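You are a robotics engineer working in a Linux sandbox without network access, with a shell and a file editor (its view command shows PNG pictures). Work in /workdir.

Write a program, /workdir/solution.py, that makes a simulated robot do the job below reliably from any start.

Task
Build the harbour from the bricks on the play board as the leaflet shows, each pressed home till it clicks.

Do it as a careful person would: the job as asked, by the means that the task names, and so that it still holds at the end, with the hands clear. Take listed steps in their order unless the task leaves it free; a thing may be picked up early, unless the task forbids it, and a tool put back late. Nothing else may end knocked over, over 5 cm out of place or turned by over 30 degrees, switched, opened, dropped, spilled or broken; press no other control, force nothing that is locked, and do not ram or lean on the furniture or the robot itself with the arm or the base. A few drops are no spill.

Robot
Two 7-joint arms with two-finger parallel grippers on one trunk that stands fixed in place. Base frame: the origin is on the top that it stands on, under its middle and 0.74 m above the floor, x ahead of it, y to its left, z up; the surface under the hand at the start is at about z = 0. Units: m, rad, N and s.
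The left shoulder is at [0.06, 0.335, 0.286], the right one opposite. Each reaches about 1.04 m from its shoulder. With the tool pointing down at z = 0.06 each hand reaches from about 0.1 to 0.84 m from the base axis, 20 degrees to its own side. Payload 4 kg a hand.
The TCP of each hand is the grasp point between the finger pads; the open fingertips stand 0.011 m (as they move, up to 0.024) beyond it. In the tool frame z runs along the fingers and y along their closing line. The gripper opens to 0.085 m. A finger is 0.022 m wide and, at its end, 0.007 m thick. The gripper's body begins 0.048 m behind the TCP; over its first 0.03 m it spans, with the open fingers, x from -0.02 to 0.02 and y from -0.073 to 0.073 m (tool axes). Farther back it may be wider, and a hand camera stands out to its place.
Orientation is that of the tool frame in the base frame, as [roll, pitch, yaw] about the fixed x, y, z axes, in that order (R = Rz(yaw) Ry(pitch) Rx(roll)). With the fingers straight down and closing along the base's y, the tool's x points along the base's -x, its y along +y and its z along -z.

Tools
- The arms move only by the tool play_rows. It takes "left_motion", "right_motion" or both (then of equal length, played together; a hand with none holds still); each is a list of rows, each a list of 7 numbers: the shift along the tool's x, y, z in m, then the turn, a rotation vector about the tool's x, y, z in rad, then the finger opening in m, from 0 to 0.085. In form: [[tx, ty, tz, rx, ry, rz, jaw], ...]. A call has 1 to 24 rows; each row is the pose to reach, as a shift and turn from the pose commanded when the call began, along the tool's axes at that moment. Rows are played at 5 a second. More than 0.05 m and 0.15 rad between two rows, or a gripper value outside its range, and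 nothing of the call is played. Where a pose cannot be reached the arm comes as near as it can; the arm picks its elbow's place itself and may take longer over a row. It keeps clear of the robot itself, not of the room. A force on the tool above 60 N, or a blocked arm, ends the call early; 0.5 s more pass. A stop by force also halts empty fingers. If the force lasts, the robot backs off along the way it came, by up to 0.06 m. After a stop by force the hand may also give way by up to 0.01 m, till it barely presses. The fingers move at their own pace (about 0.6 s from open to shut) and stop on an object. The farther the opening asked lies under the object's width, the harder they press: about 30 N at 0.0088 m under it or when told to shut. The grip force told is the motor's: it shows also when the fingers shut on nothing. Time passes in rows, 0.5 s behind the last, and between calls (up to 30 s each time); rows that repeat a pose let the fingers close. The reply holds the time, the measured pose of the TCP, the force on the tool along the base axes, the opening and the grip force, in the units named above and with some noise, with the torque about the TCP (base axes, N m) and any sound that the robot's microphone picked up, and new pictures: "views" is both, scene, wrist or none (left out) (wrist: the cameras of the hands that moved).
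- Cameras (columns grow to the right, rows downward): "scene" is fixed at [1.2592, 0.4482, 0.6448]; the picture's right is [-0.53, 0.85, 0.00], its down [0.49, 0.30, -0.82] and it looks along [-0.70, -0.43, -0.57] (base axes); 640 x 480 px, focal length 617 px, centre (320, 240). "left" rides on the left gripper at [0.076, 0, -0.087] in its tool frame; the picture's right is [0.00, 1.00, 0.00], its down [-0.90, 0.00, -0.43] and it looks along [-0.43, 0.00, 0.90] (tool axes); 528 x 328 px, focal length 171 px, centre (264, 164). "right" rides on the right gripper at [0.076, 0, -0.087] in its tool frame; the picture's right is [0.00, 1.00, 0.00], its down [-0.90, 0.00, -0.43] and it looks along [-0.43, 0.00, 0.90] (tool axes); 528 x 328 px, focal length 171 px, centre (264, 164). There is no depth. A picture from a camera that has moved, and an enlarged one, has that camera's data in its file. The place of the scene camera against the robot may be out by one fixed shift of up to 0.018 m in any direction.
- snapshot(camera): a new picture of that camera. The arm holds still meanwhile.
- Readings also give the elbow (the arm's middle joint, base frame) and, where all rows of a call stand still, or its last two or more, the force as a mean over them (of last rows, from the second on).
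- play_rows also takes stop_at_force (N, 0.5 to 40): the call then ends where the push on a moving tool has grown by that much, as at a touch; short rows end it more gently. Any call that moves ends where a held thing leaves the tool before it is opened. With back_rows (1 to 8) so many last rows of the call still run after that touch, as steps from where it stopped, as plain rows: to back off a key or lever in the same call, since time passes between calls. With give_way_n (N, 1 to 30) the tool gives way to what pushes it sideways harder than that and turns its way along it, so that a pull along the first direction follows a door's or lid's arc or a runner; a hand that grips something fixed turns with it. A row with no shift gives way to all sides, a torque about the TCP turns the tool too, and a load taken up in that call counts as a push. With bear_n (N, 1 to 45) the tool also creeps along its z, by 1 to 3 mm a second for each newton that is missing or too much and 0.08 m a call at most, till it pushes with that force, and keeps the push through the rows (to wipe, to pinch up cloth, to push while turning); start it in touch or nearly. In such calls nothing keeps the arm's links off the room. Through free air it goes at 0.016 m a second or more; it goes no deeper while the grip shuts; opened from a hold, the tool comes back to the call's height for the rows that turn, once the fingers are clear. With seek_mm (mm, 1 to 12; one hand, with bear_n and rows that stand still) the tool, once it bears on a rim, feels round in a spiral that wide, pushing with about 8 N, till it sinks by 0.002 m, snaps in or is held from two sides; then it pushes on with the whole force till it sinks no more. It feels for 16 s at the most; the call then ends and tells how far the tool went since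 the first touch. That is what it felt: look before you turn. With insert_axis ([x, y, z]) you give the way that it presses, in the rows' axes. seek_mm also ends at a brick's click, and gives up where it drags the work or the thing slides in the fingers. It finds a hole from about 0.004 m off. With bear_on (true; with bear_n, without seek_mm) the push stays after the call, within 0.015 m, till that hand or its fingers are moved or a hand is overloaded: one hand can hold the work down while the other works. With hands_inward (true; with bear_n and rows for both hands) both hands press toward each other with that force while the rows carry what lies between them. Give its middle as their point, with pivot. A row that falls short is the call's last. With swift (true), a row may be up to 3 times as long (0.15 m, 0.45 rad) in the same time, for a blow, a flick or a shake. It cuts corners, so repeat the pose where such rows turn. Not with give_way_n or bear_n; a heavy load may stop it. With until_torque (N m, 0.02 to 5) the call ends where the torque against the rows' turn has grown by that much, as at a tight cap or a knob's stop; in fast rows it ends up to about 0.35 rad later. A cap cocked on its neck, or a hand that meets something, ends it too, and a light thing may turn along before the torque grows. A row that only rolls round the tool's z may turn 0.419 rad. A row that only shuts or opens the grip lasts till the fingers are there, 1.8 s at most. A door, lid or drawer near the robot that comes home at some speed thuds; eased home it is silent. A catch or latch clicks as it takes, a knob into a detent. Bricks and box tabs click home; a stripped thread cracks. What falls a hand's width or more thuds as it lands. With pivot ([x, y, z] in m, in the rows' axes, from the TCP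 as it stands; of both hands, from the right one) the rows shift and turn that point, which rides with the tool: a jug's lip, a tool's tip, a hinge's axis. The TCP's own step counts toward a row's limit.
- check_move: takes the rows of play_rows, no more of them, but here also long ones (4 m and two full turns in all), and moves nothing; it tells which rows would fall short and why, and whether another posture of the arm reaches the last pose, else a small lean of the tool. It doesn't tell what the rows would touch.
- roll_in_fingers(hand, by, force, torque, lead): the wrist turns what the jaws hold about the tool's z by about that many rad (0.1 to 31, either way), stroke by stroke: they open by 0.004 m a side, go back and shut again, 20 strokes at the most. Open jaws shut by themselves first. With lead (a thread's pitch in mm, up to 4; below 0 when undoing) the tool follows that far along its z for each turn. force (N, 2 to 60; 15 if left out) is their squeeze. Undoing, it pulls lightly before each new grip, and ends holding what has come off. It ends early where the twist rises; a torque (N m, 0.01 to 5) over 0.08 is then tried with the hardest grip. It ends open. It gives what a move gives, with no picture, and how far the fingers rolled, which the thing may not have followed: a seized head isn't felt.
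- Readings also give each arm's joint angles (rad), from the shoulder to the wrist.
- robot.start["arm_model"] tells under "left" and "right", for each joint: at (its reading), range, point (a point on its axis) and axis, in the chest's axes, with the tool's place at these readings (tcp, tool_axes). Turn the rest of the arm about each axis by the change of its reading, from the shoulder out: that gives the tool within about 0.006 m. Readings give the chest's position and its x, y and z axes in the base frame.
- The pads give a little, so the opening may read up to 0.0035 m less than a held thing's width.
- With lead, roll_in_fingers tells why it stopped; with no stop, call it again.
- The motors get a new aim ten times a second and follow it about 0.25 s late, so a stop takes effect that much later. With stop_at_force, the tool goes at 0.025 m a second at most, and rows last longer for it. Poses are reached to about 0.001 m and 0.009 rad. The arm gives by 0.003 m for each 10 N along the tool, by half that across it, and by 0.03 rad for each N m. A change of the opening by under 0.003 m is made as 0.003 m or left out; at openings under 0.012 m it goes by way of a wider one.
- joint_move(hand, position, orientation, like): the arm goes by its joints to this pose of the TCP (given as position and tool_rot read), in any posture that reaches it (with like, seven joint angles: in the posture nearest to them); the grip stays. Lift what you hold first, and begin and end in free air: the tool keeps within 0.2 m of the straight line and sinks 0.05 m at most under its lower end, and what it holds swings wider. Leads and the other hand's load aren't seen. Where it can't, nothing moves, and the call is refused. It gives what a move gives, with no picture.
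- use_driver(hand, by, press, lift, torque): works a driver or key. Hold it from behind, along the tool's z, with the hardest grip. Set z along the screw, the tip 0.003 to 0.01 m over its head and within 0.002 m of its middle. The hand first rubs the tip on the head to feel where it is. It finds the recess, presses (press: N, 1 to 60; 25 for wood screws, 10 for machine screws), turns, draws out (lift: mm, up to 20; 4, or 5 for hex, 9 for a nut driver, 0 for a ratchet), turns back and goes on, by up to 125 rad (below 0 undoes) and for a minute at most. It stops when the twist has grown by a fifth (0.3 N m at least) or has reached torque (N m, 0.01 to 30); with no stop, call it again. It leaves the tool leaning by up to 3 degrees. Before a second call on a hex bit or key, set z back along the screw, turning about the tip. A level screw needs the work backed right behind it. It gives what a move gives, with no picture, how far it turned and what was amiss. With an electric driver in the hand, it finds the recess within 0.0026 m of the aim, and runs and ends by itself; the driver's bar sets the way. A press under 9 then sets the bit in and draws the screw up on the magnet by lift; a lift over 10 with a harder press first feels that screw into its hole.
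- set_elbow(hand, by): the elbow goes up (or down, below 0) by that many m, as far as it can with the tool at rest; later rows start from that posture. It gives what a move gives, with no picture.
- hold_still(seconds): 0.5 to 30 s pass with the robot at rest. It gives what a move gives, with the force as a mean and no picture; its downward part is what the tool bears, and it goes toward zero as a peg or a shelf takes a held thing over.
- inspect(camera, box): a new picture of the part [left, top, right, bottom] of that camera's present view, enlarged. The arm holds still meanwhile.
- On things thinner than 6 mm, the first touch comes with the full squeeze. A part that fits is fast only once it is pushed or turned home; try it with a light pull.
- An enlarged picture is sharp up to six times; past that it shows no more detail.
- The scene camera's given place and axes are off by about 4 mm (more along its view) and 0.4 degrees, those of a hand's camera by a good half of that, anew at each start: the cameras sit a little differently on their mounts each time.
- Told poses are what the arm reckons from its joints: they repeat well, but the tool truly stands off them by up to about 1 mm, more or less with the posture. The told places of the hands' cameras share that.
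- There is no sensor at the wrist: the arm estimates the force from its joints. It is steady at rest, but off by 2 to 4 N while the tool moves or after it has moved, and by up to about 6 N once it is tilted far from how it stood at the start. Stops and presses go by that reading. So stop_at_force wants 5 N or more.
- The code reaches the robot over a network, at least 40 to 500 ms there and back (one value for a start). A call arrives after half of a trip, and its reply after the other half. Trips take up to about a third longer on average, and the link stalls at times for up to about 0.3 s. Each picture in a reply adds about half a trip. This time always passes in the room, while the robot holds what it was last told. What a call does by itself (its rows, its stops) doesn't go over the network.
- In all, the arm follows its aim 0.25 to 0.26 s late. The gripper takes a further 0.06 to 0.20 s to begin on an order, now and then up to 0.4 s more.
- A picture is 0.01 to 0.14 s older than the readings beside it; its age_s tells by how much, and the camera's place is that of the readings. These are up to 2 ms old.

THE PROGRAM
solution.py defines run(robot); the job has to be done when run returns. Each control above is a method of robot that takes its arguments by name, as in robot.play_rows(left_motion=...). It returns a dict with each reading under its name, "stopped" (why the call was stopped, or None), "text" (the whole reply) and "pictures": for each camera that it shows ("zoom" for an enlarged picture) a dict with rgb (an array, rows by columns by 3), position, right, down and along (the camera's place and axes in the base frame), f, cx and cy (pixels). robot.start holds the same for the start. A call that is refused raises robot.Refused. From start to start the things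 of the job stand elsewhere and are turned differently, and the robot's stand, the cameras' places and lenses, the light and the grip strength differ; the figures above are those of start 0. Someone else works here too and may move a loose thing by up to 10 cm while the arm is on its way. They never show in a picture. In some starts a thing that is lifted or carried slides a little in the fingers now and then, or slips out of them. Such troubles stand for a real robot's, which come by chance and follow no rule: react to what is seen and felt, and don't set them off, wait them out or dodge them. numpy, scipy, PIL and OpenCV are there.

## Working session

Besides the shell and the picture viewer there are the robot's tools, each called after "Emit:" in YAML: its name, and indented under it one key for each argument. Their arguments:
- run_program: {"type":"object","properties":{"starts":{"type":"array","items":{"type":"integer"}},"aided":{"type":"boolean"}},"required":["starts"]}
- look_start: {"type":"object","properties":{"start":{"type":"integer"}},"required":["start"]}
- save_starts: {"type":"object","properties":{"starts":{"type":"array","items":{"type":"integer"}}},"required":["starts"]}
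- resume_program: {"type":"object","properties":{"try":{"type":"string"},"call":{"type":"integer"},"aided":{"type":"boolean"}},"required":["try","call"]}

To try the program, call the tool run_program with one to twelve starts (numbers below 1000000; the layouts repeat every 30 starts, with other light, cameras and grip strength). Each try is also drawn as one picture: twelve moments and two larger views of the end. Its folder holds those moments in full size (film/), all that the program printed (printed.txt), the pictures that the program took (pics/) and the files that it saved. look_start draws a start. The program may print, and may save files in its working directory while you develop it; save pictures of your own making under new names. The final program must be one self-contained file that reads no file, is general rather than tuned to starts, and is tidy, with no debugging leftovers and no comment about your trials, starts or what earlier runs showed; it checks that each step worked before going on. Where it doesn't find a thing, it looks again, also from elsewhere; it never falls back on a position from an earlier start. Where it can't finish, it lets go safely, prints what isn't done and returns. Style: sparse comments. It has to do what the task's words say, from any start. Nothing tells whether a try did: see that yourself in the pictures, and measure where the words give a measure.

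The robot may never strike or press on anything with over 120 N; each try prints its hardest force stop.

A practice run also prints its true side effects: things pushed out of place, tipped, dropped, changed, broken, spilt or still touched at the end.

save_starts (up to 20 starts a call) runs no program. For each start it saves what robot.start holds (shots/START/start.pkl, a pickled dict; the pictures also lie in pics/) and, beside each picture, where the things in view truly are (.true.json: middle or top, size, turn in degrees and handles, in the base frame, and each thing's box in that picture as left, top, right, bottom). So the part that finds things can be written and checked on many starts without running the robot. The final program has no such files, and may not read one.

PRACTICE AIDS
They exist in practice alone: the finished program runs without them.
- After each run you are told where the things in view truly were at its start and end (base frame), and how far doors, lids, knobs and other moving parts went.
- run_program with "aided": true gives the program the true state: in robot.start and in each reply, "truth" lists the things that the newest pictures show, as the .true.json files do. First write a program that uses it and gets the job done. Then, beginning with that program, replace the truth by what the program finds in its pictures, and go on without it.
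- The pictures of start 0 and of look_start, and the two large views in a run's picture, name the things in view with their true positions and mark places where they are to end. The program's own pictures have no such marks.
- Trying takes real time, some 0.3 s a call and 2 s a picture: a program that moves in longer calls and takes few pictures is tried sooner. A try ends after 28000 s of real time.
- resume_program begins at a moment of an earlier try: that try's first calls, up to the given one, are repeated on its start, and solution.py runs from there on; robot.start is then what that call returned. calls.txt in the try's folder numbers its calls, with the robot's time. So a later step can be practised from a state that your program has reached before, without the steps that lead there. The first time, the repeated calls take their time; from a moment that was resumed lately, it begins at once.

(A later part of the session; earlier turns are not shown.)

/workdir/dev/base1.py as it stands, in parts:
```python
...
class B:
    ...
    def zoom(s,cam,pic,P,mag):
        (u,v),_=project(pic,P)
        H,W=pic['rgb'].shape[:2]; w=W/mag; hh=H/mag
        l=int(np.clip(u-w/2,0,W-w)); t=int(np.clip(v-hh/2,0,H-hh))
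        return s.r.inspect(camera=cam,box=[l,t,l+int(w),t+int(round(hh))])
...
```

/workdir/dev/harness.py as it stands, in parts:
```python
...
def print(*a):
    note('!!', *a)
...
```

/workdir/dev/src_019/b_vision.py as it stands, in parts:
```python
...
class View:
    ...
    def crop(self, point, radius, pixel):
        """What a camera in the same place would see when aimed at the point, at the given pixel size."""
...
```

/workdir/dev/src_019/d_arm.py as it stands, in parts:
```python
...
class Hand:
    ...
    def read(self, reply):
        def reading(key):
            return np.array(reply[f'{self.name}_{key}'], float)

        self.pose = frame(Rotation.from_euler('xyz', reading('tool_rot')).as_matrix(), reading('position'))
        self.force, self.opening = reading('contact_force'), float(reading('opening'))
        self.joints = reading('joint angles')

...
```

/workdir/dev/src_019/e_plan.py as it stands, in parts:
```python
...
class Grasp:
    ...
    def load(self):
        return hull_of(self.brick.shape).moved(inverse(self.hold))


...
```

```bash
cd /workdir; grep -E '!!|SOUND|stopped|regrip|tamp' runs/023_*/log.txt | cut -c1-190; ls runs/023_start100 runs/023_start100/film; grep -n -A28 '^DESIGN' src/a_geom.py
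```

```text
runs/023_start100/log.txt:[284 429] tamp green slope
runs/023_start100/log.txt:[441 653] tamp red plate
runs/023_start100/log.txt:[557 826] !! The harbour is built.
runs/023_start101/log.txt:[268 452] stopped right stopped in row 6 (right hand): the held thing left the tool; the commanded pose is now the measured one [-1.5 -1.   0.1]
runs/023_start101/log.txt:[268 452] !! the right hand was stopped on its way; trying again
runs/023_start101/log.txt:[491 808] SOUND heard: pop
runs/023_start101/log.txt:[496 816] tamp white 2x2
runs/023_start101/log.txt:[544 894] !! The harbour is built.
runs/023_start102/log.txt:[550 863] !! The harbour is built.
runs/023_start103/log.txt:[75 155] !! the fingers did not close on the grey 2x4; trying again
runs/023_start103/log.txt:[135 271] tamp grey 2x4
runs/023_start103/log.txt:[544 979] !! The harbour is built.
runs/023_start104/log.txt:[261 341] !! the green slope does not go onto its seat; trying again
runs/023_start104/log.txt:[443 566] tamp yellow 2x2
runs/023_start104/log.txt:[612 792] !! The harbour is built.
runs/023_start105/log.txt:[255 354] tamp green slope
runs/023_start105/log.txt:[281 387] SOUND heard: pop
runs/023_start105/log.txt:[286 394] tamp green slope
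runs/023_start105/log.txt:[552 777] !! The harbour is built.
runs/023_start106/log.txt:[258 378] SOUND heard: pop
runs/023_start106/log.txt:[262 384] tamp green slope
runs/023_start106/log.txt:[562 836] !! The harbour is built.
runs/023_start107/log.txt:[148 213] tamp red 2x4
runs/023_start107/log.txt:[155 222] stopped right stopped in row 2 (right hand): the arm was blocked; the commanded pose is now the measured one [-0.1 -0.4  1.3]
runs/023_start107/log.txt:[162 231] tamp red 2x4
runs/023_start107/log.txt:[278 370] !! the green slope does not go onto its seat; trying again
runs/023_start107/log.txt:[288 384] stopped right stopped in row 5 (right hand): the force on the tool changed by as much as was asked; the commanded pose now lies on the row's line, as far 
runs/023_start107/log.txt:[443 589] tamp yellow 2x2
runs/023_start107/log.txt:[497 658] !! the red plate is not home on its seat; trying again
runs/023_start107/log.txt:[663 871] !! The harbour is built.
runs/023_start108/log.txt:[527 737] !! The harbour is built.
runs/023_start109/log.txt:[484 735] tamp orange 2x6
runs/023_start109/log.txt:[604 901] !! The harbour is built.
runs/023_start110/log.txt:[355 544] tamp black slope
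runs/023_start110/log.txt:[426 640] regrip 6.2 31.6
runs/023_start110/log.txt:[465 691] tamp orange 2x6
runs/023_start110/log.txt:[573 848] !! The harbour is built.
runs/023_start111/log.txt:[196 276] stopped right stopped in row 13 (right hand): the held thing left the tool; the commanded pose is now the measured one [ 2.9 -1.8  0.3]
runs/023_start111/log.txt:[196 276] !! the right hand was stopped on its way; trying again
runs/023_start111/log.txt:[333 449] tamp black slope
runs/023_start111/log.txt:[481 642] tamp green round
runs/023_start111/log.txt:[527 702] SOUND heard: pop
runs/023_start111/log.txt:[532 708] tamp white slope
runs/023_start111/log.txt:[561 750] !! The harbour is built.
runs/023_start100:
calls.pkl
calls.txt
film
film.png
log.txt
pics
printed.txt
solution.py

runs/023_start100/film:
00_0s.png
01_32s.png
02_73s.png
03_102s.png
04_143s.png
05_203s.png
06_281s.png
07_391s.png
08_541s.png
09_636s.png
10_742s.png
11_826s.png
29:DESIGN = (
30-    ('grey', '2x4', 0, 0, 0, 0), ('grey', '2x4', 4, 0, 0, 0), ('grey', '2x4', 8, 0, 0, 0),
31-    ('red', '2x4', 0, 0, 1, 0), ('yellow', '2x4', 4, 0, 1, 0), ('white', 'round', 10, 0, 1, 0),
32-    ('red', '2x4', 0, 0, 2, 0), ('red', 'round', 10, 0, 2, 0),
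33-    ('green', 'slope', 4, 0, 2, 1), ('green', 'slope', 6, 0, 2, 0),
34-    ('black', 'slope', 0, 0, 3, 1), ('black', 'slope', 2, 0, 3, 0), ('white', 'round', 10, 0, 3, 0),
35-    ('yellow', '2x2', 10, 0, 4, 0), ('red', 'plate', 10, 0, 5, 0),
36-    ('orange', '2x6', 1, 5, 0, 0), ('green', 'round', 10, 5, 0, 0),
37-    ('white', '2x2', 2, 5, 1, 0), ('white', 'slope', 4, 5, 1, 0),
38-    ('black', 'round', 2, 5, 2, 0))
39-
40-
41-# ---------------------------------------------------------------- geometry
42-
43-def unit(v):
44-    return v / (np.linalg.norm(v, axis=-1, keepdims=True) + 1e-12)
45-
46-
47-def wrap(a):
48-    return (a + np.pi) % (2 * np.pi) - np.pi
49-
50-
51-def turn(vector):
52-    return cv2.Rodrigues(np.asarray(vector, float))[0]
53-
54-
55-def rotvec(R):
56-    return Rotation.from_matrix(R[:3, :3]).as_rotvec()
57-
```

View /workdir/runs/023_start100/film.png

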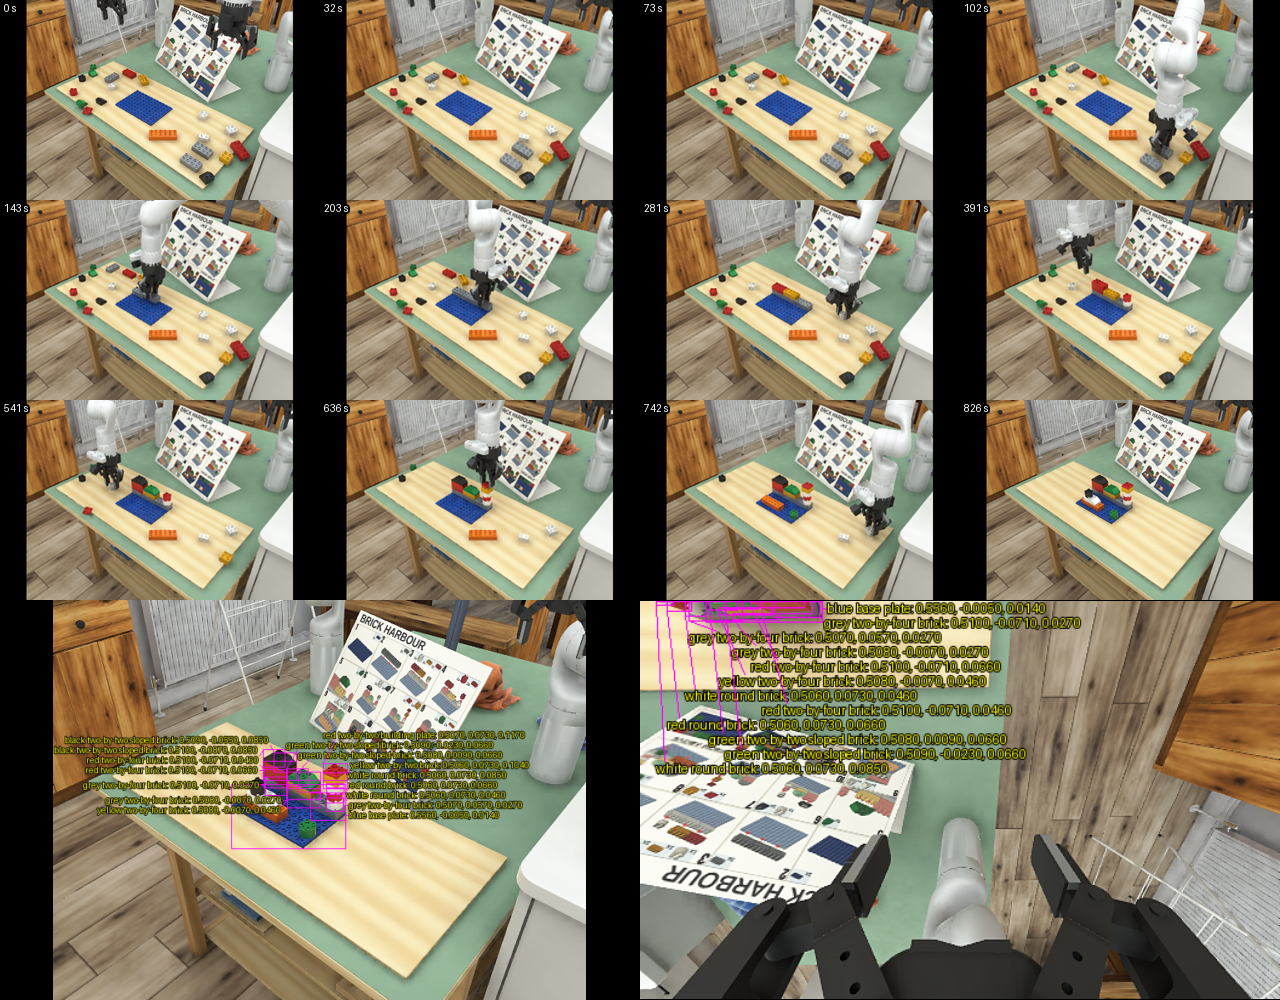

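```bash
cd /workdir; ls v | head -80; ls runs | head -20; ls runs/001*/pics | head -30
```

```text
a.png
f_0.png
f_1.png
f_11.png
f_12.png
f_16.png
f_2.png
f_20.png
f_24.png
f_26.png
f_27.png
f_3.png
f_4.png
f_5.png
f_6.png
f_8.png
find_new.txt
l.jpg
l.png
m0.jpg
m1.jpg
m2.jpg
m3.jpg
m4.jpg
odd_new.txt
s0.png
s1.png
s2.png
s3.png
surv_new.txt
003_start0
004_start0
005_start0
006_start8
007_start0
007_start27
007_start5
008_start1
008_start11
008_start12
008_start16
008_start2
008_start20
008_start24
008_start26
008_start3
008_start4
008_start6
008_start8
009_start0ls: cannot access 'runs/001*/pics': No such file or directory
```

```bash
cd /workdir; for r in runs/003_start0 runs/004_start0 runs/005_start0; do echo $r; ls $r $r/pics | head -40 | tr '\n' ' '; echo; done; ls pics | head -30; ls dev | tr '\n' ' '; python3 -c "
from PIL import Image
import glob
for f in ['v/l.png','v/l.jpg']: print(f, Image.open(f).size)"
```

```text
runs/003_start0
runs/003_start0: calls.txt film film.png pics printed.txt solution.py  runs/003_start0/pics: 000_left.json 000_left.png 000_right.json 000_right.png 000_scene.json 000_scene.png 002_zoom.json 002_zoom.png 003_zoom.json 003_zoom.png 004_zoom.json 004_zoom.png 005_zoom.json 005_zoom.png 006_zoom.json 006_zoom.png 007_zoom.json 007_zoom.png 008_zoom.json 008_zoom.png 009_zoom.json 009_zoom.png 011_zoom.json 011_zoom.png 012_zoom.json 012_zoom.png 013_zoom.json 013_zoom.png 014_zoom.json 014_zoom.png 015_zoom.json 
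runs/004_start0
runs/004_start0: calls.txt film film.png pics printed.txt solution.py  runs/004_start0/pics: 000_left.json 000_left.png 000_right.json 000_right.png 000_scene.json 000_scene.png 001_right.json 001_right.png 002_zoom.json 002_zoom.png 003_zoom.json 003_zoom.png 008_right.json 008_right.png 009_right.json 009_right.png 009_scene.json 009_scene.png 010_zoom.json 010_zoom.png 011_right.json 011_right.png 012_zoom.json 012_zoom.png 016_right.json 016_right.png 017_zoom.json 017_zoom.png 018_right.json 018_right.png 020_zoom.json 
runs/005_start0
runs/005_start0: calls.txt film film.png pics printed.txt solution.py  runs/005_start0/pics: 018_right.json 018_right.png 029_right.json 029_right.png 030_zoom.json 030_zoom.png 031_scene.json 031_scene.png 
attempts.py base0.py base1.py board0.py build.py collect.py counter.py counter2.py counter3.py crops.pkl dims.py dims2.py drop.py e1.py e2.py e20.py e21.py e22.py e23.py e24.py e25.py e26.py e27.py e28.py e3.py e4.py ed.py env.py env2.py fit1.py grip.py harness.py jam.py joints.py layouts.pkl lg.sh lib.py log.sh masks.py mk_layouts.py mk_odd.py mk_state.py mos.py moves.py odd.pkl pads.py plates.py pm.py q.py q2.py q3.py q4.py reach.py rec.py replay.py show.py sounds.py src_015 src_017 src_018 src_019 src_before_drop state.py state353.py state403.py stats.py t_arm.py t_cal.py t_find.py t_odd.py t_plan.py t_right.py t_survey.py t_under.py track.py unused.py x_flip.py x_grey.py x_tower.py zres.py v/l.png (1795, 1115)
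v/l.jpg (1700, 1020)
```

View /workdir/v/l.png

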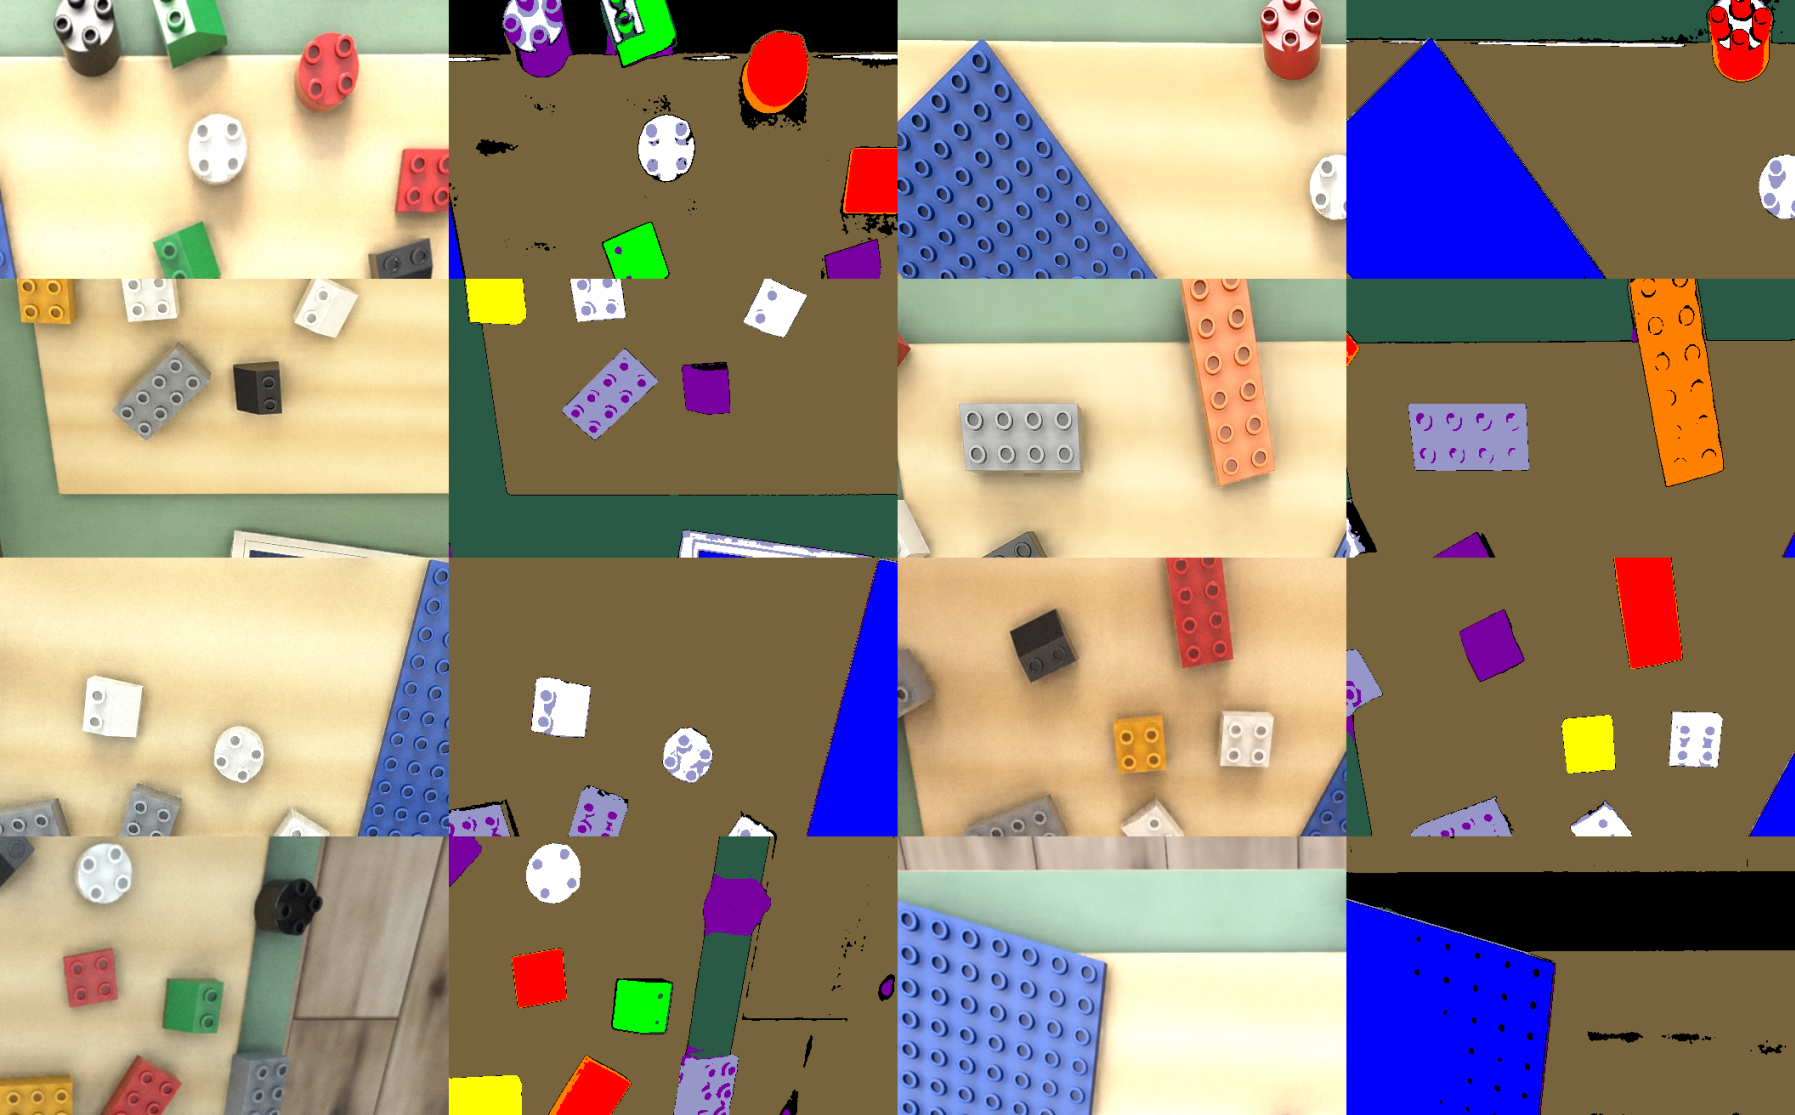

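```bash
cd /workdir; cat > dev/ends.py <<'E'
import sys,glob,json,pickle,numpy as np,cv2
# crops of the last film frame around the plate, for every start of a run
from PIL import Image
tiles=[]
for d in sorted(glob.glob('runs/'+sys.argv[1])):
    f=sorted(glob.glob(d+'/film/*.png'))[-1]
    im=np.array(Image.open(f).convert('RGB'))
    hsv=cv2.cvtColor(im,cv2.COLOR_RGB2HSV)
    m=((hsv[...,0]>102)&(hsv[...,0]<125)&(hsv[...,1]>130)&(hsv[...,2]>50)).astype(np.uint8)
    m=cv2.morphologyEx(m,cv2.MORPH_CLOSE,np.ones((9,9),np.uint8))
    n,lab,st,c=cv2.connectedComponentsWithStats(m)
    k=1+st[1:,4].argmax(); x,y=c[k]; r=85
    t=cv2.warpAffine(im,np.array([[450/2/r,0,-(x-r)*450/2/r],[0,450/2/r,-(y-r-18)*450/2/r]]),(450,400),flags=cv2.INTER_CUBIC)
    cv2.putText(t,d.split('start')[1],(5,22),0,0.8,(255,0,0),2)
    tiles.append(t)
while len(tiles)%4: tiles.append(tiles[0]*0)
Image.fromarray(np.vstack([np.hstack(tiles[i:i+4]) for i in range(0,len(tiles),4)])).save('v/ends.png')
print(im.shape)
E
python3 dev/ends.py '023_*'
```

```text
(400, 640, 3)
```

```bash
cd /workdir; ls runs/004_start0/pics/*.png runs/003_start0/pics/*zoom.png | xargs -n1 basename | tr '\n' ' '; python3 - <<'E'
from PIL import Image, ImageDraw
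import glob
fs=sorted(glob.glob('runs/004_start0/pics/*zoom.png'))+sorted(glob.glob('runs/005_start0/pics/*zoom.png'))+sorted(glob.glob('runs/003_start0/pics/*zoom.png'))
W=Image.new('RGB',(8*200,((len(fs)+7)//8)*140))
for i,f in enumerate(fs):
    t=Image.open(f).convert('RGB').resize((200,140)); ImageDraw.Draw(t).text((2,2),f[5:8]+' '+f.split('/')[-1][:3],fill=(255,0,255))
    W.paste(t,(i%8*200,i//8*140))
W.save('v/a.png'); print(W.size)
E
```

```text
002_zoom.png 003_zoom.png 004_zoom.png 005_zoom.png 006_zoom.png 007_zoom.png 008_zoom.png 009_zoom.png 011_zoom.png 012_zoom.png 013_zoom.png 014_zoom.png 015_zoom.png 000_left.png 000_right.png 000_scene.png 001_right.png 002_zoom.png 003_zoom.png 008_right.png 009_right.png 009_scene.png 010_zoom.png 011_right.png 012_zoom.png 016_right.png 017_zoom.png 018_right.png 020_zoom.png 022_right.png 022_scene.png 023_zoom.png 024_zoom.png (1600, 420)
```

View /workdir/v/a.png

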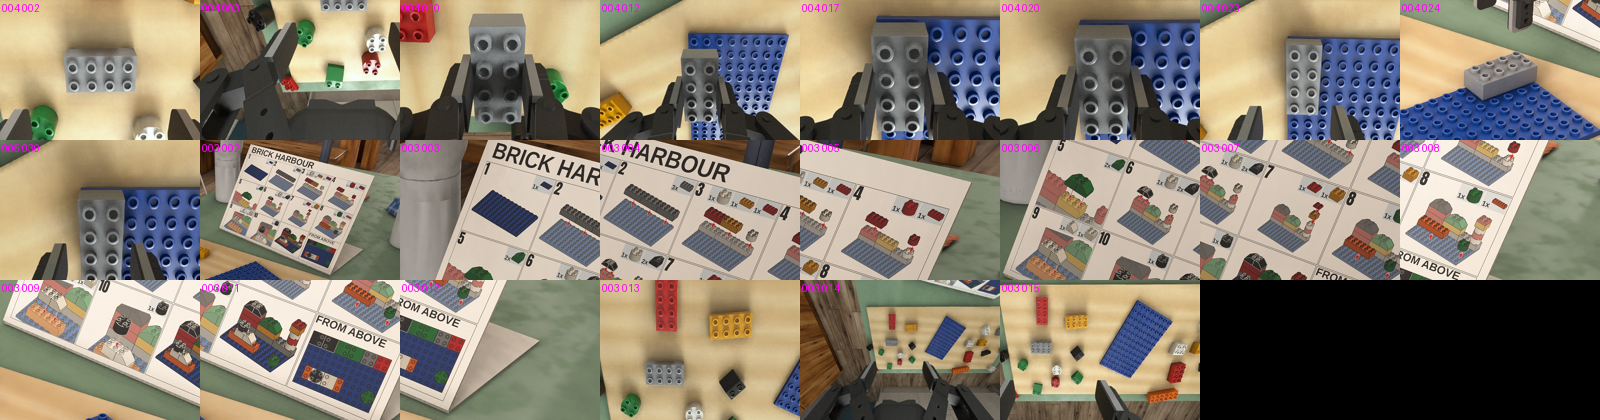

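View /workdir/v/ends.png

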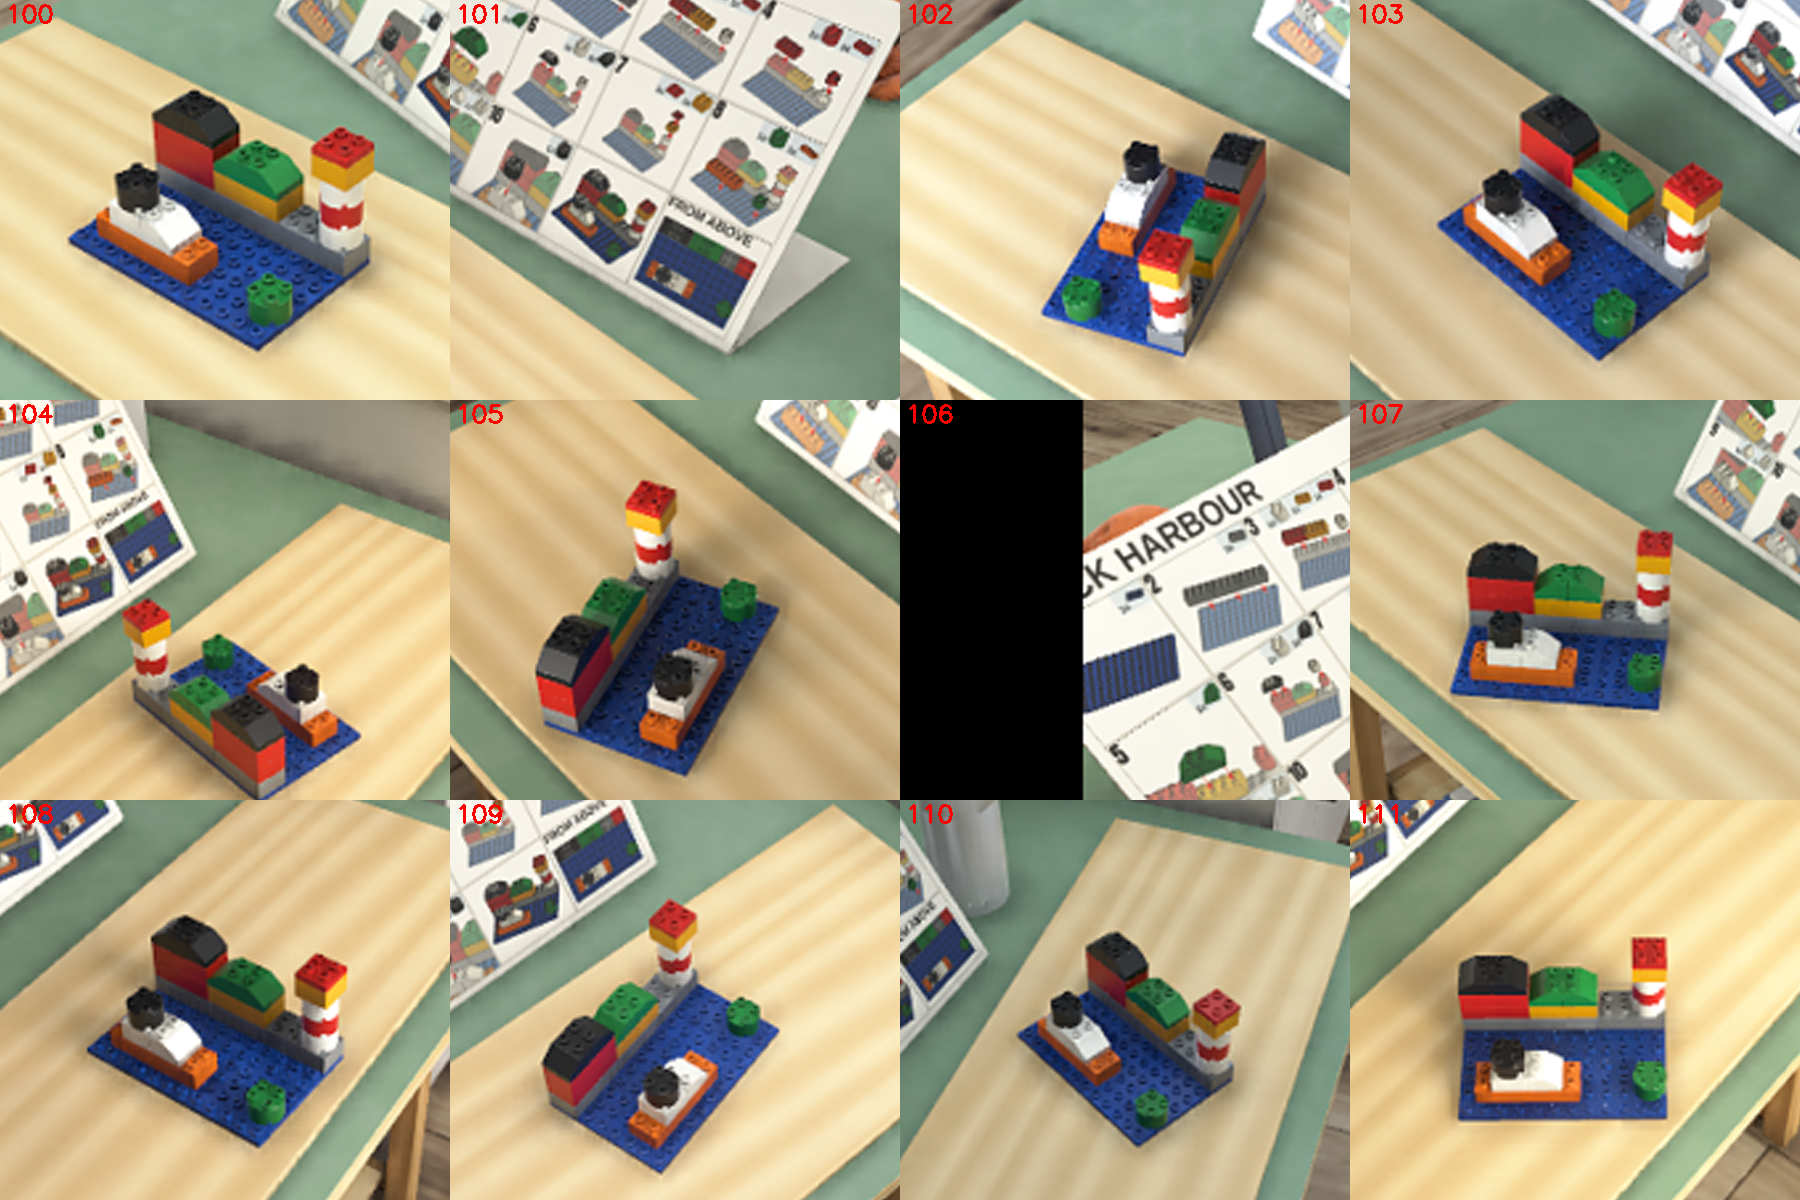

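```bash
cd /workdir; python3 - <<'E'
import re
s=open('dev/ends.py').read()
s=s.replace("k=1+st[1:,4].argmax();","red=((hsv[...,0]<16)&(hsv[...,1]>150)&(hsv[...,2]>130)).astype(np.float32); red=cv2.blur(red,(70,70))\n    k=max(range(1,n),key=lambda i:st[i,4]*red[int(c[i][1]),int(c[i][0])]);")
open('dev/ends.py','w').write(s)
E
python3 dev/ends.py '023_start10[16]'; python3 - <<'E'
from PIL import Image
a=Image.open('runs/003_start0/pics/011_zoom.png').convert('RGB'); print(a.size)
a=a.resize((a.width*2,a.height*2),Image.LANCZOS)
e=Image.open('v/ends.png').crop((0,0,900,400))
W=Image.new('RGB',(max(a.width,900),a.height+400)); W.paste(a,(0,0)); W.paste(e,(0,a.height)); W.save('v/a.png'); print(W.size)
E
```

```text
(400, 640, 3)
(640, 480)
(1280, 1360)
```

View /workdir/v/a.png

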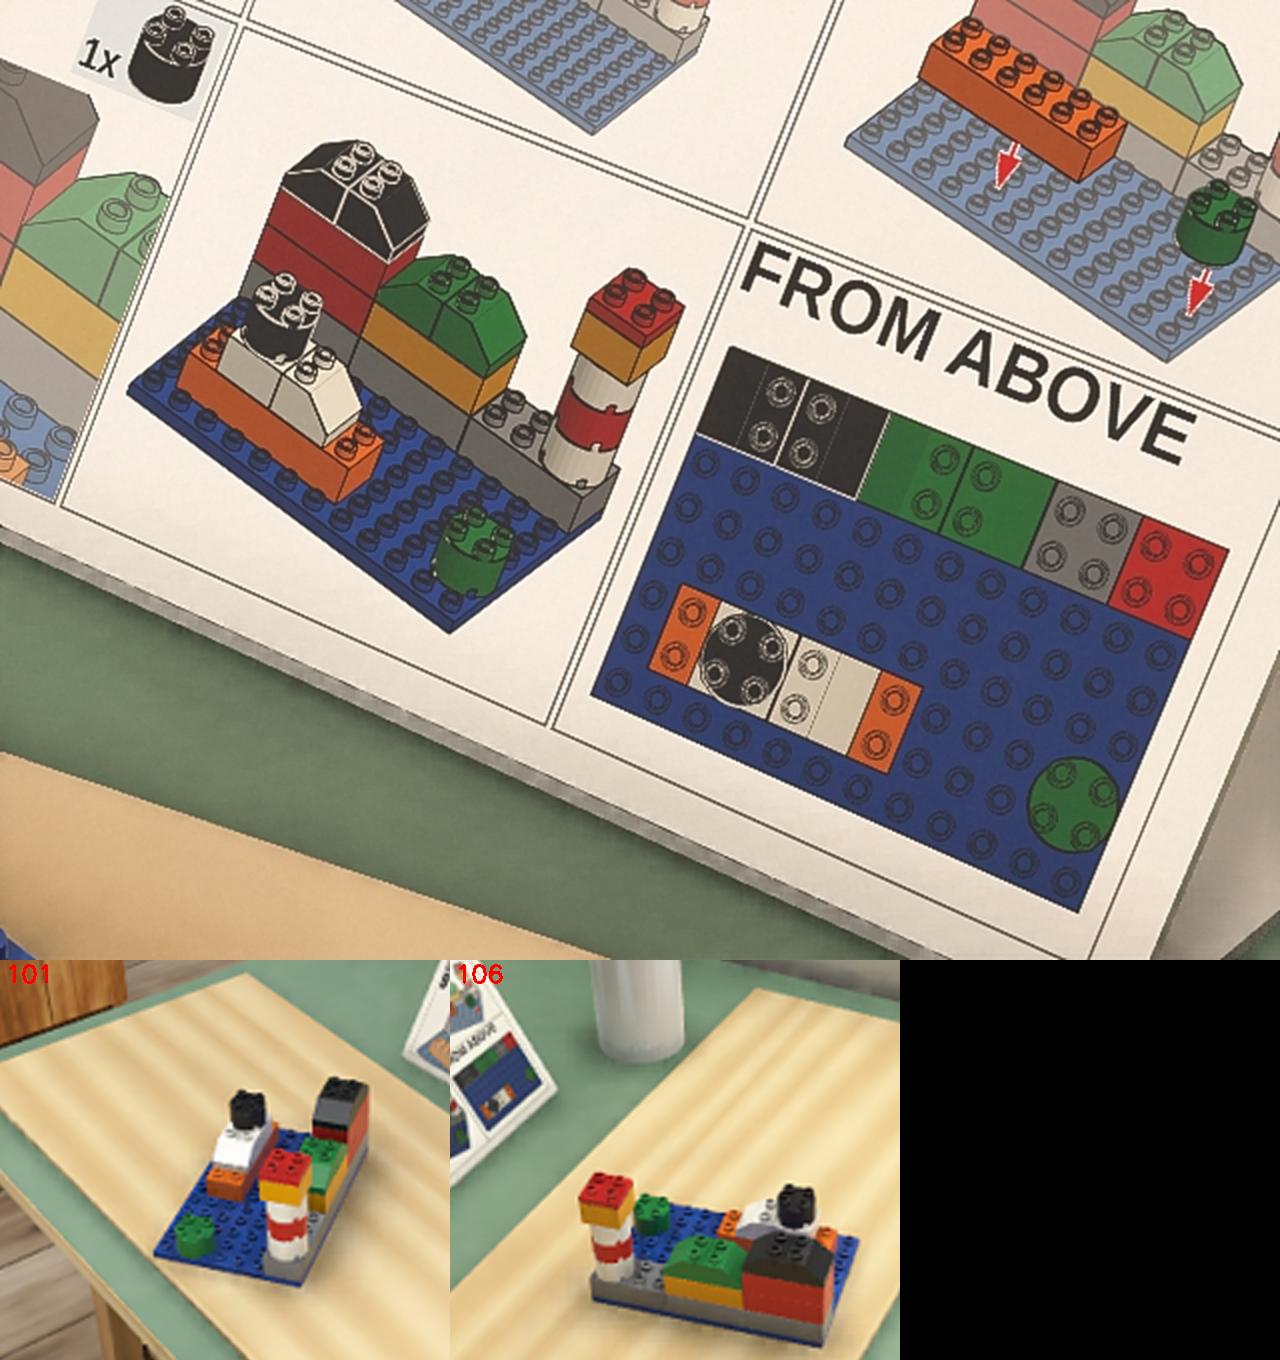

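```bash
cd /workdir; cat > dev/clicks.py <<'E'
import sys,glob,pickle,re,numpy as np
for d in sorted(glob.glob('runs/'+sys.argv[1])):
    s,c=pickle.load(open(d+'/calls.pkl','rb'))
    heard=[r for _,_,x in c for r in x.get('text','').splitlines() if 'heard' in r]
    t=' '.join(heard)
    f=max(np.linalg.norm(x[k]) for _,_,x in c for k in ('left_contact_force','right_contact_force') if k in x)
    print(d,'click',t.count('click'),'pop',t.count('pop'),'other',set(re.findall(r'[a-z]+',t))-{'heard','click','pop'},'fmax',round(f))
E
python3 dev/clicks.py '023_*'; cat dev/lg.sh; awk -F'[][ ]' '$2>=135 && $2<=170' runs/023_start107/log.txt | cut -c1-170; echo ....; awk -F'[][ ]' '$2>=478 && $2<=530' runs/023_start107/log.txt | cut -c1-190
```

```text
runs/023_start100 click 20 pop 0 other set() fmax 32
runs/023_start101 click 22 pop 2 other set() fmax 32
runs/023_start102 click 20 pop 0 other set() fmax 35
runs/023_start103 click 20 pop 0 other set() fmax 40
runs/023_start104 click 21 pop 1 other set() fmax 38
runs/023_start105 click 21 pop 1 other set() fmax 50
runs/023_start106 click 21 pop 1 other set() fmax 38
runs/023_start107 click 20 pop 0 other set() fmax 45
runs/023_start108 click 20 pop 0 other set() fmax 32
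runs/023_start109 click 20 pop 0 other set() fmax 32
runs/023_start110 click 20 pop 0 other set() fmax 41
runs/023_start111 click 21 pop 1 other set() fmax 43
#!/bin/bash
# usage: lg.sh run from to
awk -v a=$2 -v b=$3 '{n=substr($1,2)+0; if(n>=a && n<=b) print}' runs/$1/log.txt | grep -v -E "poised|press |calibr|   seen|at grasp|gripped|\] held|\] plate 0\.[6-9]|seated 0\.[7-9]" | cut -c1-${4:-170}
[135 198] held 0.91 [-0.025  0.111 -0.022] [ 0.141  0.043 -0.07 ]
[135 198] plate 0.9 1.02 [-0.512 -0.342  0.686]
[136 199] poised [ 0.132 -0.35  -0.747] [ 0.122 -0.01  -0.227]
[137 201] press [0.7 0.6 4.1] [-1.1 -0.5 10.4] [0.018 0.422] 0
[138 202] press [1.  0.8 4.1] [-3.8  0.7 18.2] [0.169 0.521] 0
[139 203] press [1.2 0.9 4. ] [-2.1 -0.1 24.7] [0.197 0.646] 0
[140 204] press [1.6 0.9 3.9] [-1.3 -1.  32.8] [0.168 0.757] 0
[141 205] press [1.5 0.9 3.8] [-0.5 -1.4 36.2] [0.167 0.757] 0
[143 206] held 0.89 [0.03  0.003 0.304] [ 0.148 -0.219  0.038]
[143 206] plate 0.9 1.06 [0.6 1.9 0.1]
[143 206] no click [0.1 0.1 3.5]
[146 209] plate 0.89 1.46 [-0.013  0.14   0.095]
[146 209] seated 0.49 [-0.4 -0.2  2.5] [0.489 0.918 0.04 ]
[148 213] tamp red 2x4
[149 215] press [ 0.5 -0.2  2.9] [-1.7 -2.4  7.9] [0.029 0.339] 0
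[150 216] press [ 0.6 -0.1  2.8] [-1.9 -2.1 15.6] [-0.014  0.505] 0
[151 217] press [ 0.7 -0.   2.8] [-3.5 -2.6 22.7] [-0.014  0.505] 0
[152 218] press [ 0.7 -0.   2.7] [-2.8 -3.1 30.7] [-0.125  0.476] 0
[153 219] press [0.9 0.1 2.7] [-2.3 -3.  37.3] [-0.044  0.616] 0
[154 220] press [1.4 0.6 2.8] [-0.9 -3.  43.9] [-0.102  0.838] 0
[155 222] stopped right stopped in row 2 (right hand): the arm was blocked; the commanded pose is now the measured one [-0.1 -0.4  1.3]
[155 222] press [2.8 1.6 1.8] [-0.6 -0.9  0.1] [-0.256  0.975] 0
[160 228] plate 0.85 1.58 [ 0.219 -0.74  -0.464]
[160 228] seated 0.92 [-0.1 -0.1  3.6] [ 0.666  0.132 -0.017]
[162 231] tamp red 2x4
[163 233] press [ 0.2 -0.1  2.4] [-2.1 -1.1  6.5] [-0.208  0.335] 0
[164 234] press [ 0.3 -0.3  2.2] [-1.8 -0.9 13.4] [0.024 0.575] 0
[165 235] press [ 0.479  0.316 -0.631] [-1.2 -1.9 18. ] [-0.006  0.686] 1
[169 238] plate 0.89 1.41 [0.636 0.67  0.342]
[169 238] seated 0.91 [-0.162 -0.123  0.462] [ 0.456  0.101 -0.019]
[169 238] === built 4 red 2x4 4
[169 238] plan right yellow 2x4 [ 0.483 -0.219  0.019] cost 1.2 lean 0 hold 0 [ 0.   0.  29.1]
....
[479 636] held 0.86 [ 0.018 -0.277  0.284] [ 0.026 -0.013 -0.127]
[479 636] plate 0.81 2.04 [-0.065 -0.092  0.186]
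[480 637] poised [ 0.1   -0.777 -0.65 ] [ 0.259 -0.369 -0.29 ]
[481 638] poised [-0.3    0.923  0.85 ] [-0.263  0.2    0.229]
[482 639] poised [ 0.4   -0.777 -0.45 ] [ 0.254 -0.257  0.226]
[483 640] press [0.1 1.  3.8] [-1.   0.2 10.9] [-0.028 -0.089] 0
[484 641] press [0.2 1.  3.3] [-0.4  1.5 16.3] [ 0.146 -0.141] 0
[485 642] press [0.1 1.2 3.2] [-1.2  1.5 23.6] [0.082 0.087] 0
[486 644] press [0.4 1.1 1.8] [-0.2  2.1 32. ] [0.128 0.489] 0
[487 644] press [0.2 1.2 0.6] [-0.8  1.8 34.6] [-0.029 -0.031] 0
[488 645] press [ 0.3  1.2 -1.5] [ 1.8  3.7 33.4] [0.127 0.489] 0
[489 646] press [ 0.3  1.2 -1.9] [ 0.4  4.5 37.4] [-0.167  0.767] 0
[491 648] held 0.88 [0.  0.1 5.1] [ 0.138 -0.322  0.135]
[491 648] plate 0.81 2.0 [-0.6  1.6 -0.3]
[491 648] no click [0.1 0.5 3.6]
[494 651] plate 0.83 2.33 [ 0.061 -0.157 -0.194]
[494 651] seated 0.36 [ 0.2 -0.2  2.2] [ 0.067 -0.212  0.037]
[497 658] plate 0.83 1.65 [-0.6  1.1 -0.5]
[497 658] seated 0.38 [ 0.2 -0.2  3.7] [ 0.589 -0.106  0.121]
[497 658] !! the red plate is not home on its seat; trying again
[500 660] review 0.79 [-0.135  0.225  0.194] [ 0.135 -0.226 -0.249]
[500 660] covered 0
[510 676] found ['red plate [0.514 0.04  0.119] t0 s0.92']
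[510 676] plan right red plate [0.514 0.04  0.119] cost 1.3 lean 0 hold 0 [ 0.   0.  25.2]
[515 683] close red plate 0.89 1.0 [-0.082 -0.277 -0.038] t0
[516 686] at grasp [ 0.187 -0.073  0.053] [0.1 0.  1.3]
[517 687] gripped 31.5 31.5 [0.  0.  1.3]
[519 688] held 0.89 [-0.55   0.038 -0.719] [-0.151  0.226 -0.323]
[522 690] held 0.89 [-0.014 -0.001  0.014] [ 0.019  0.017 -0.036]
[522 690] plate 0.81 2.09 [ 0.7 -1.1  0.5]
[524 692] held 0.87 [0.1   0.016 0.085] [-0.061 -0.064 -0.034]
[524 692] plate 0.8 1.99 [-0.226  0.003  0.12 ]
[525 694] poised [0.707 0.127 0.218] [0.148 0.08  0.07 ]
[526 694] poised [-0.993 -0.173  0.518] [0.148 0.195 0.07 ]
[527 695] poised [ 0.807  0.127 -0.882] [ 0.034 -0.435  0.072]
[528 697] press [-0.3  0.1  2.5] [ 0.3 -0.1  8. ] [-0.368 -0.212] 0
[529 698] press [-0.193  0.027 -0.282] [ 2.  -0.3 12.9] [0.018 0.322] 1
```

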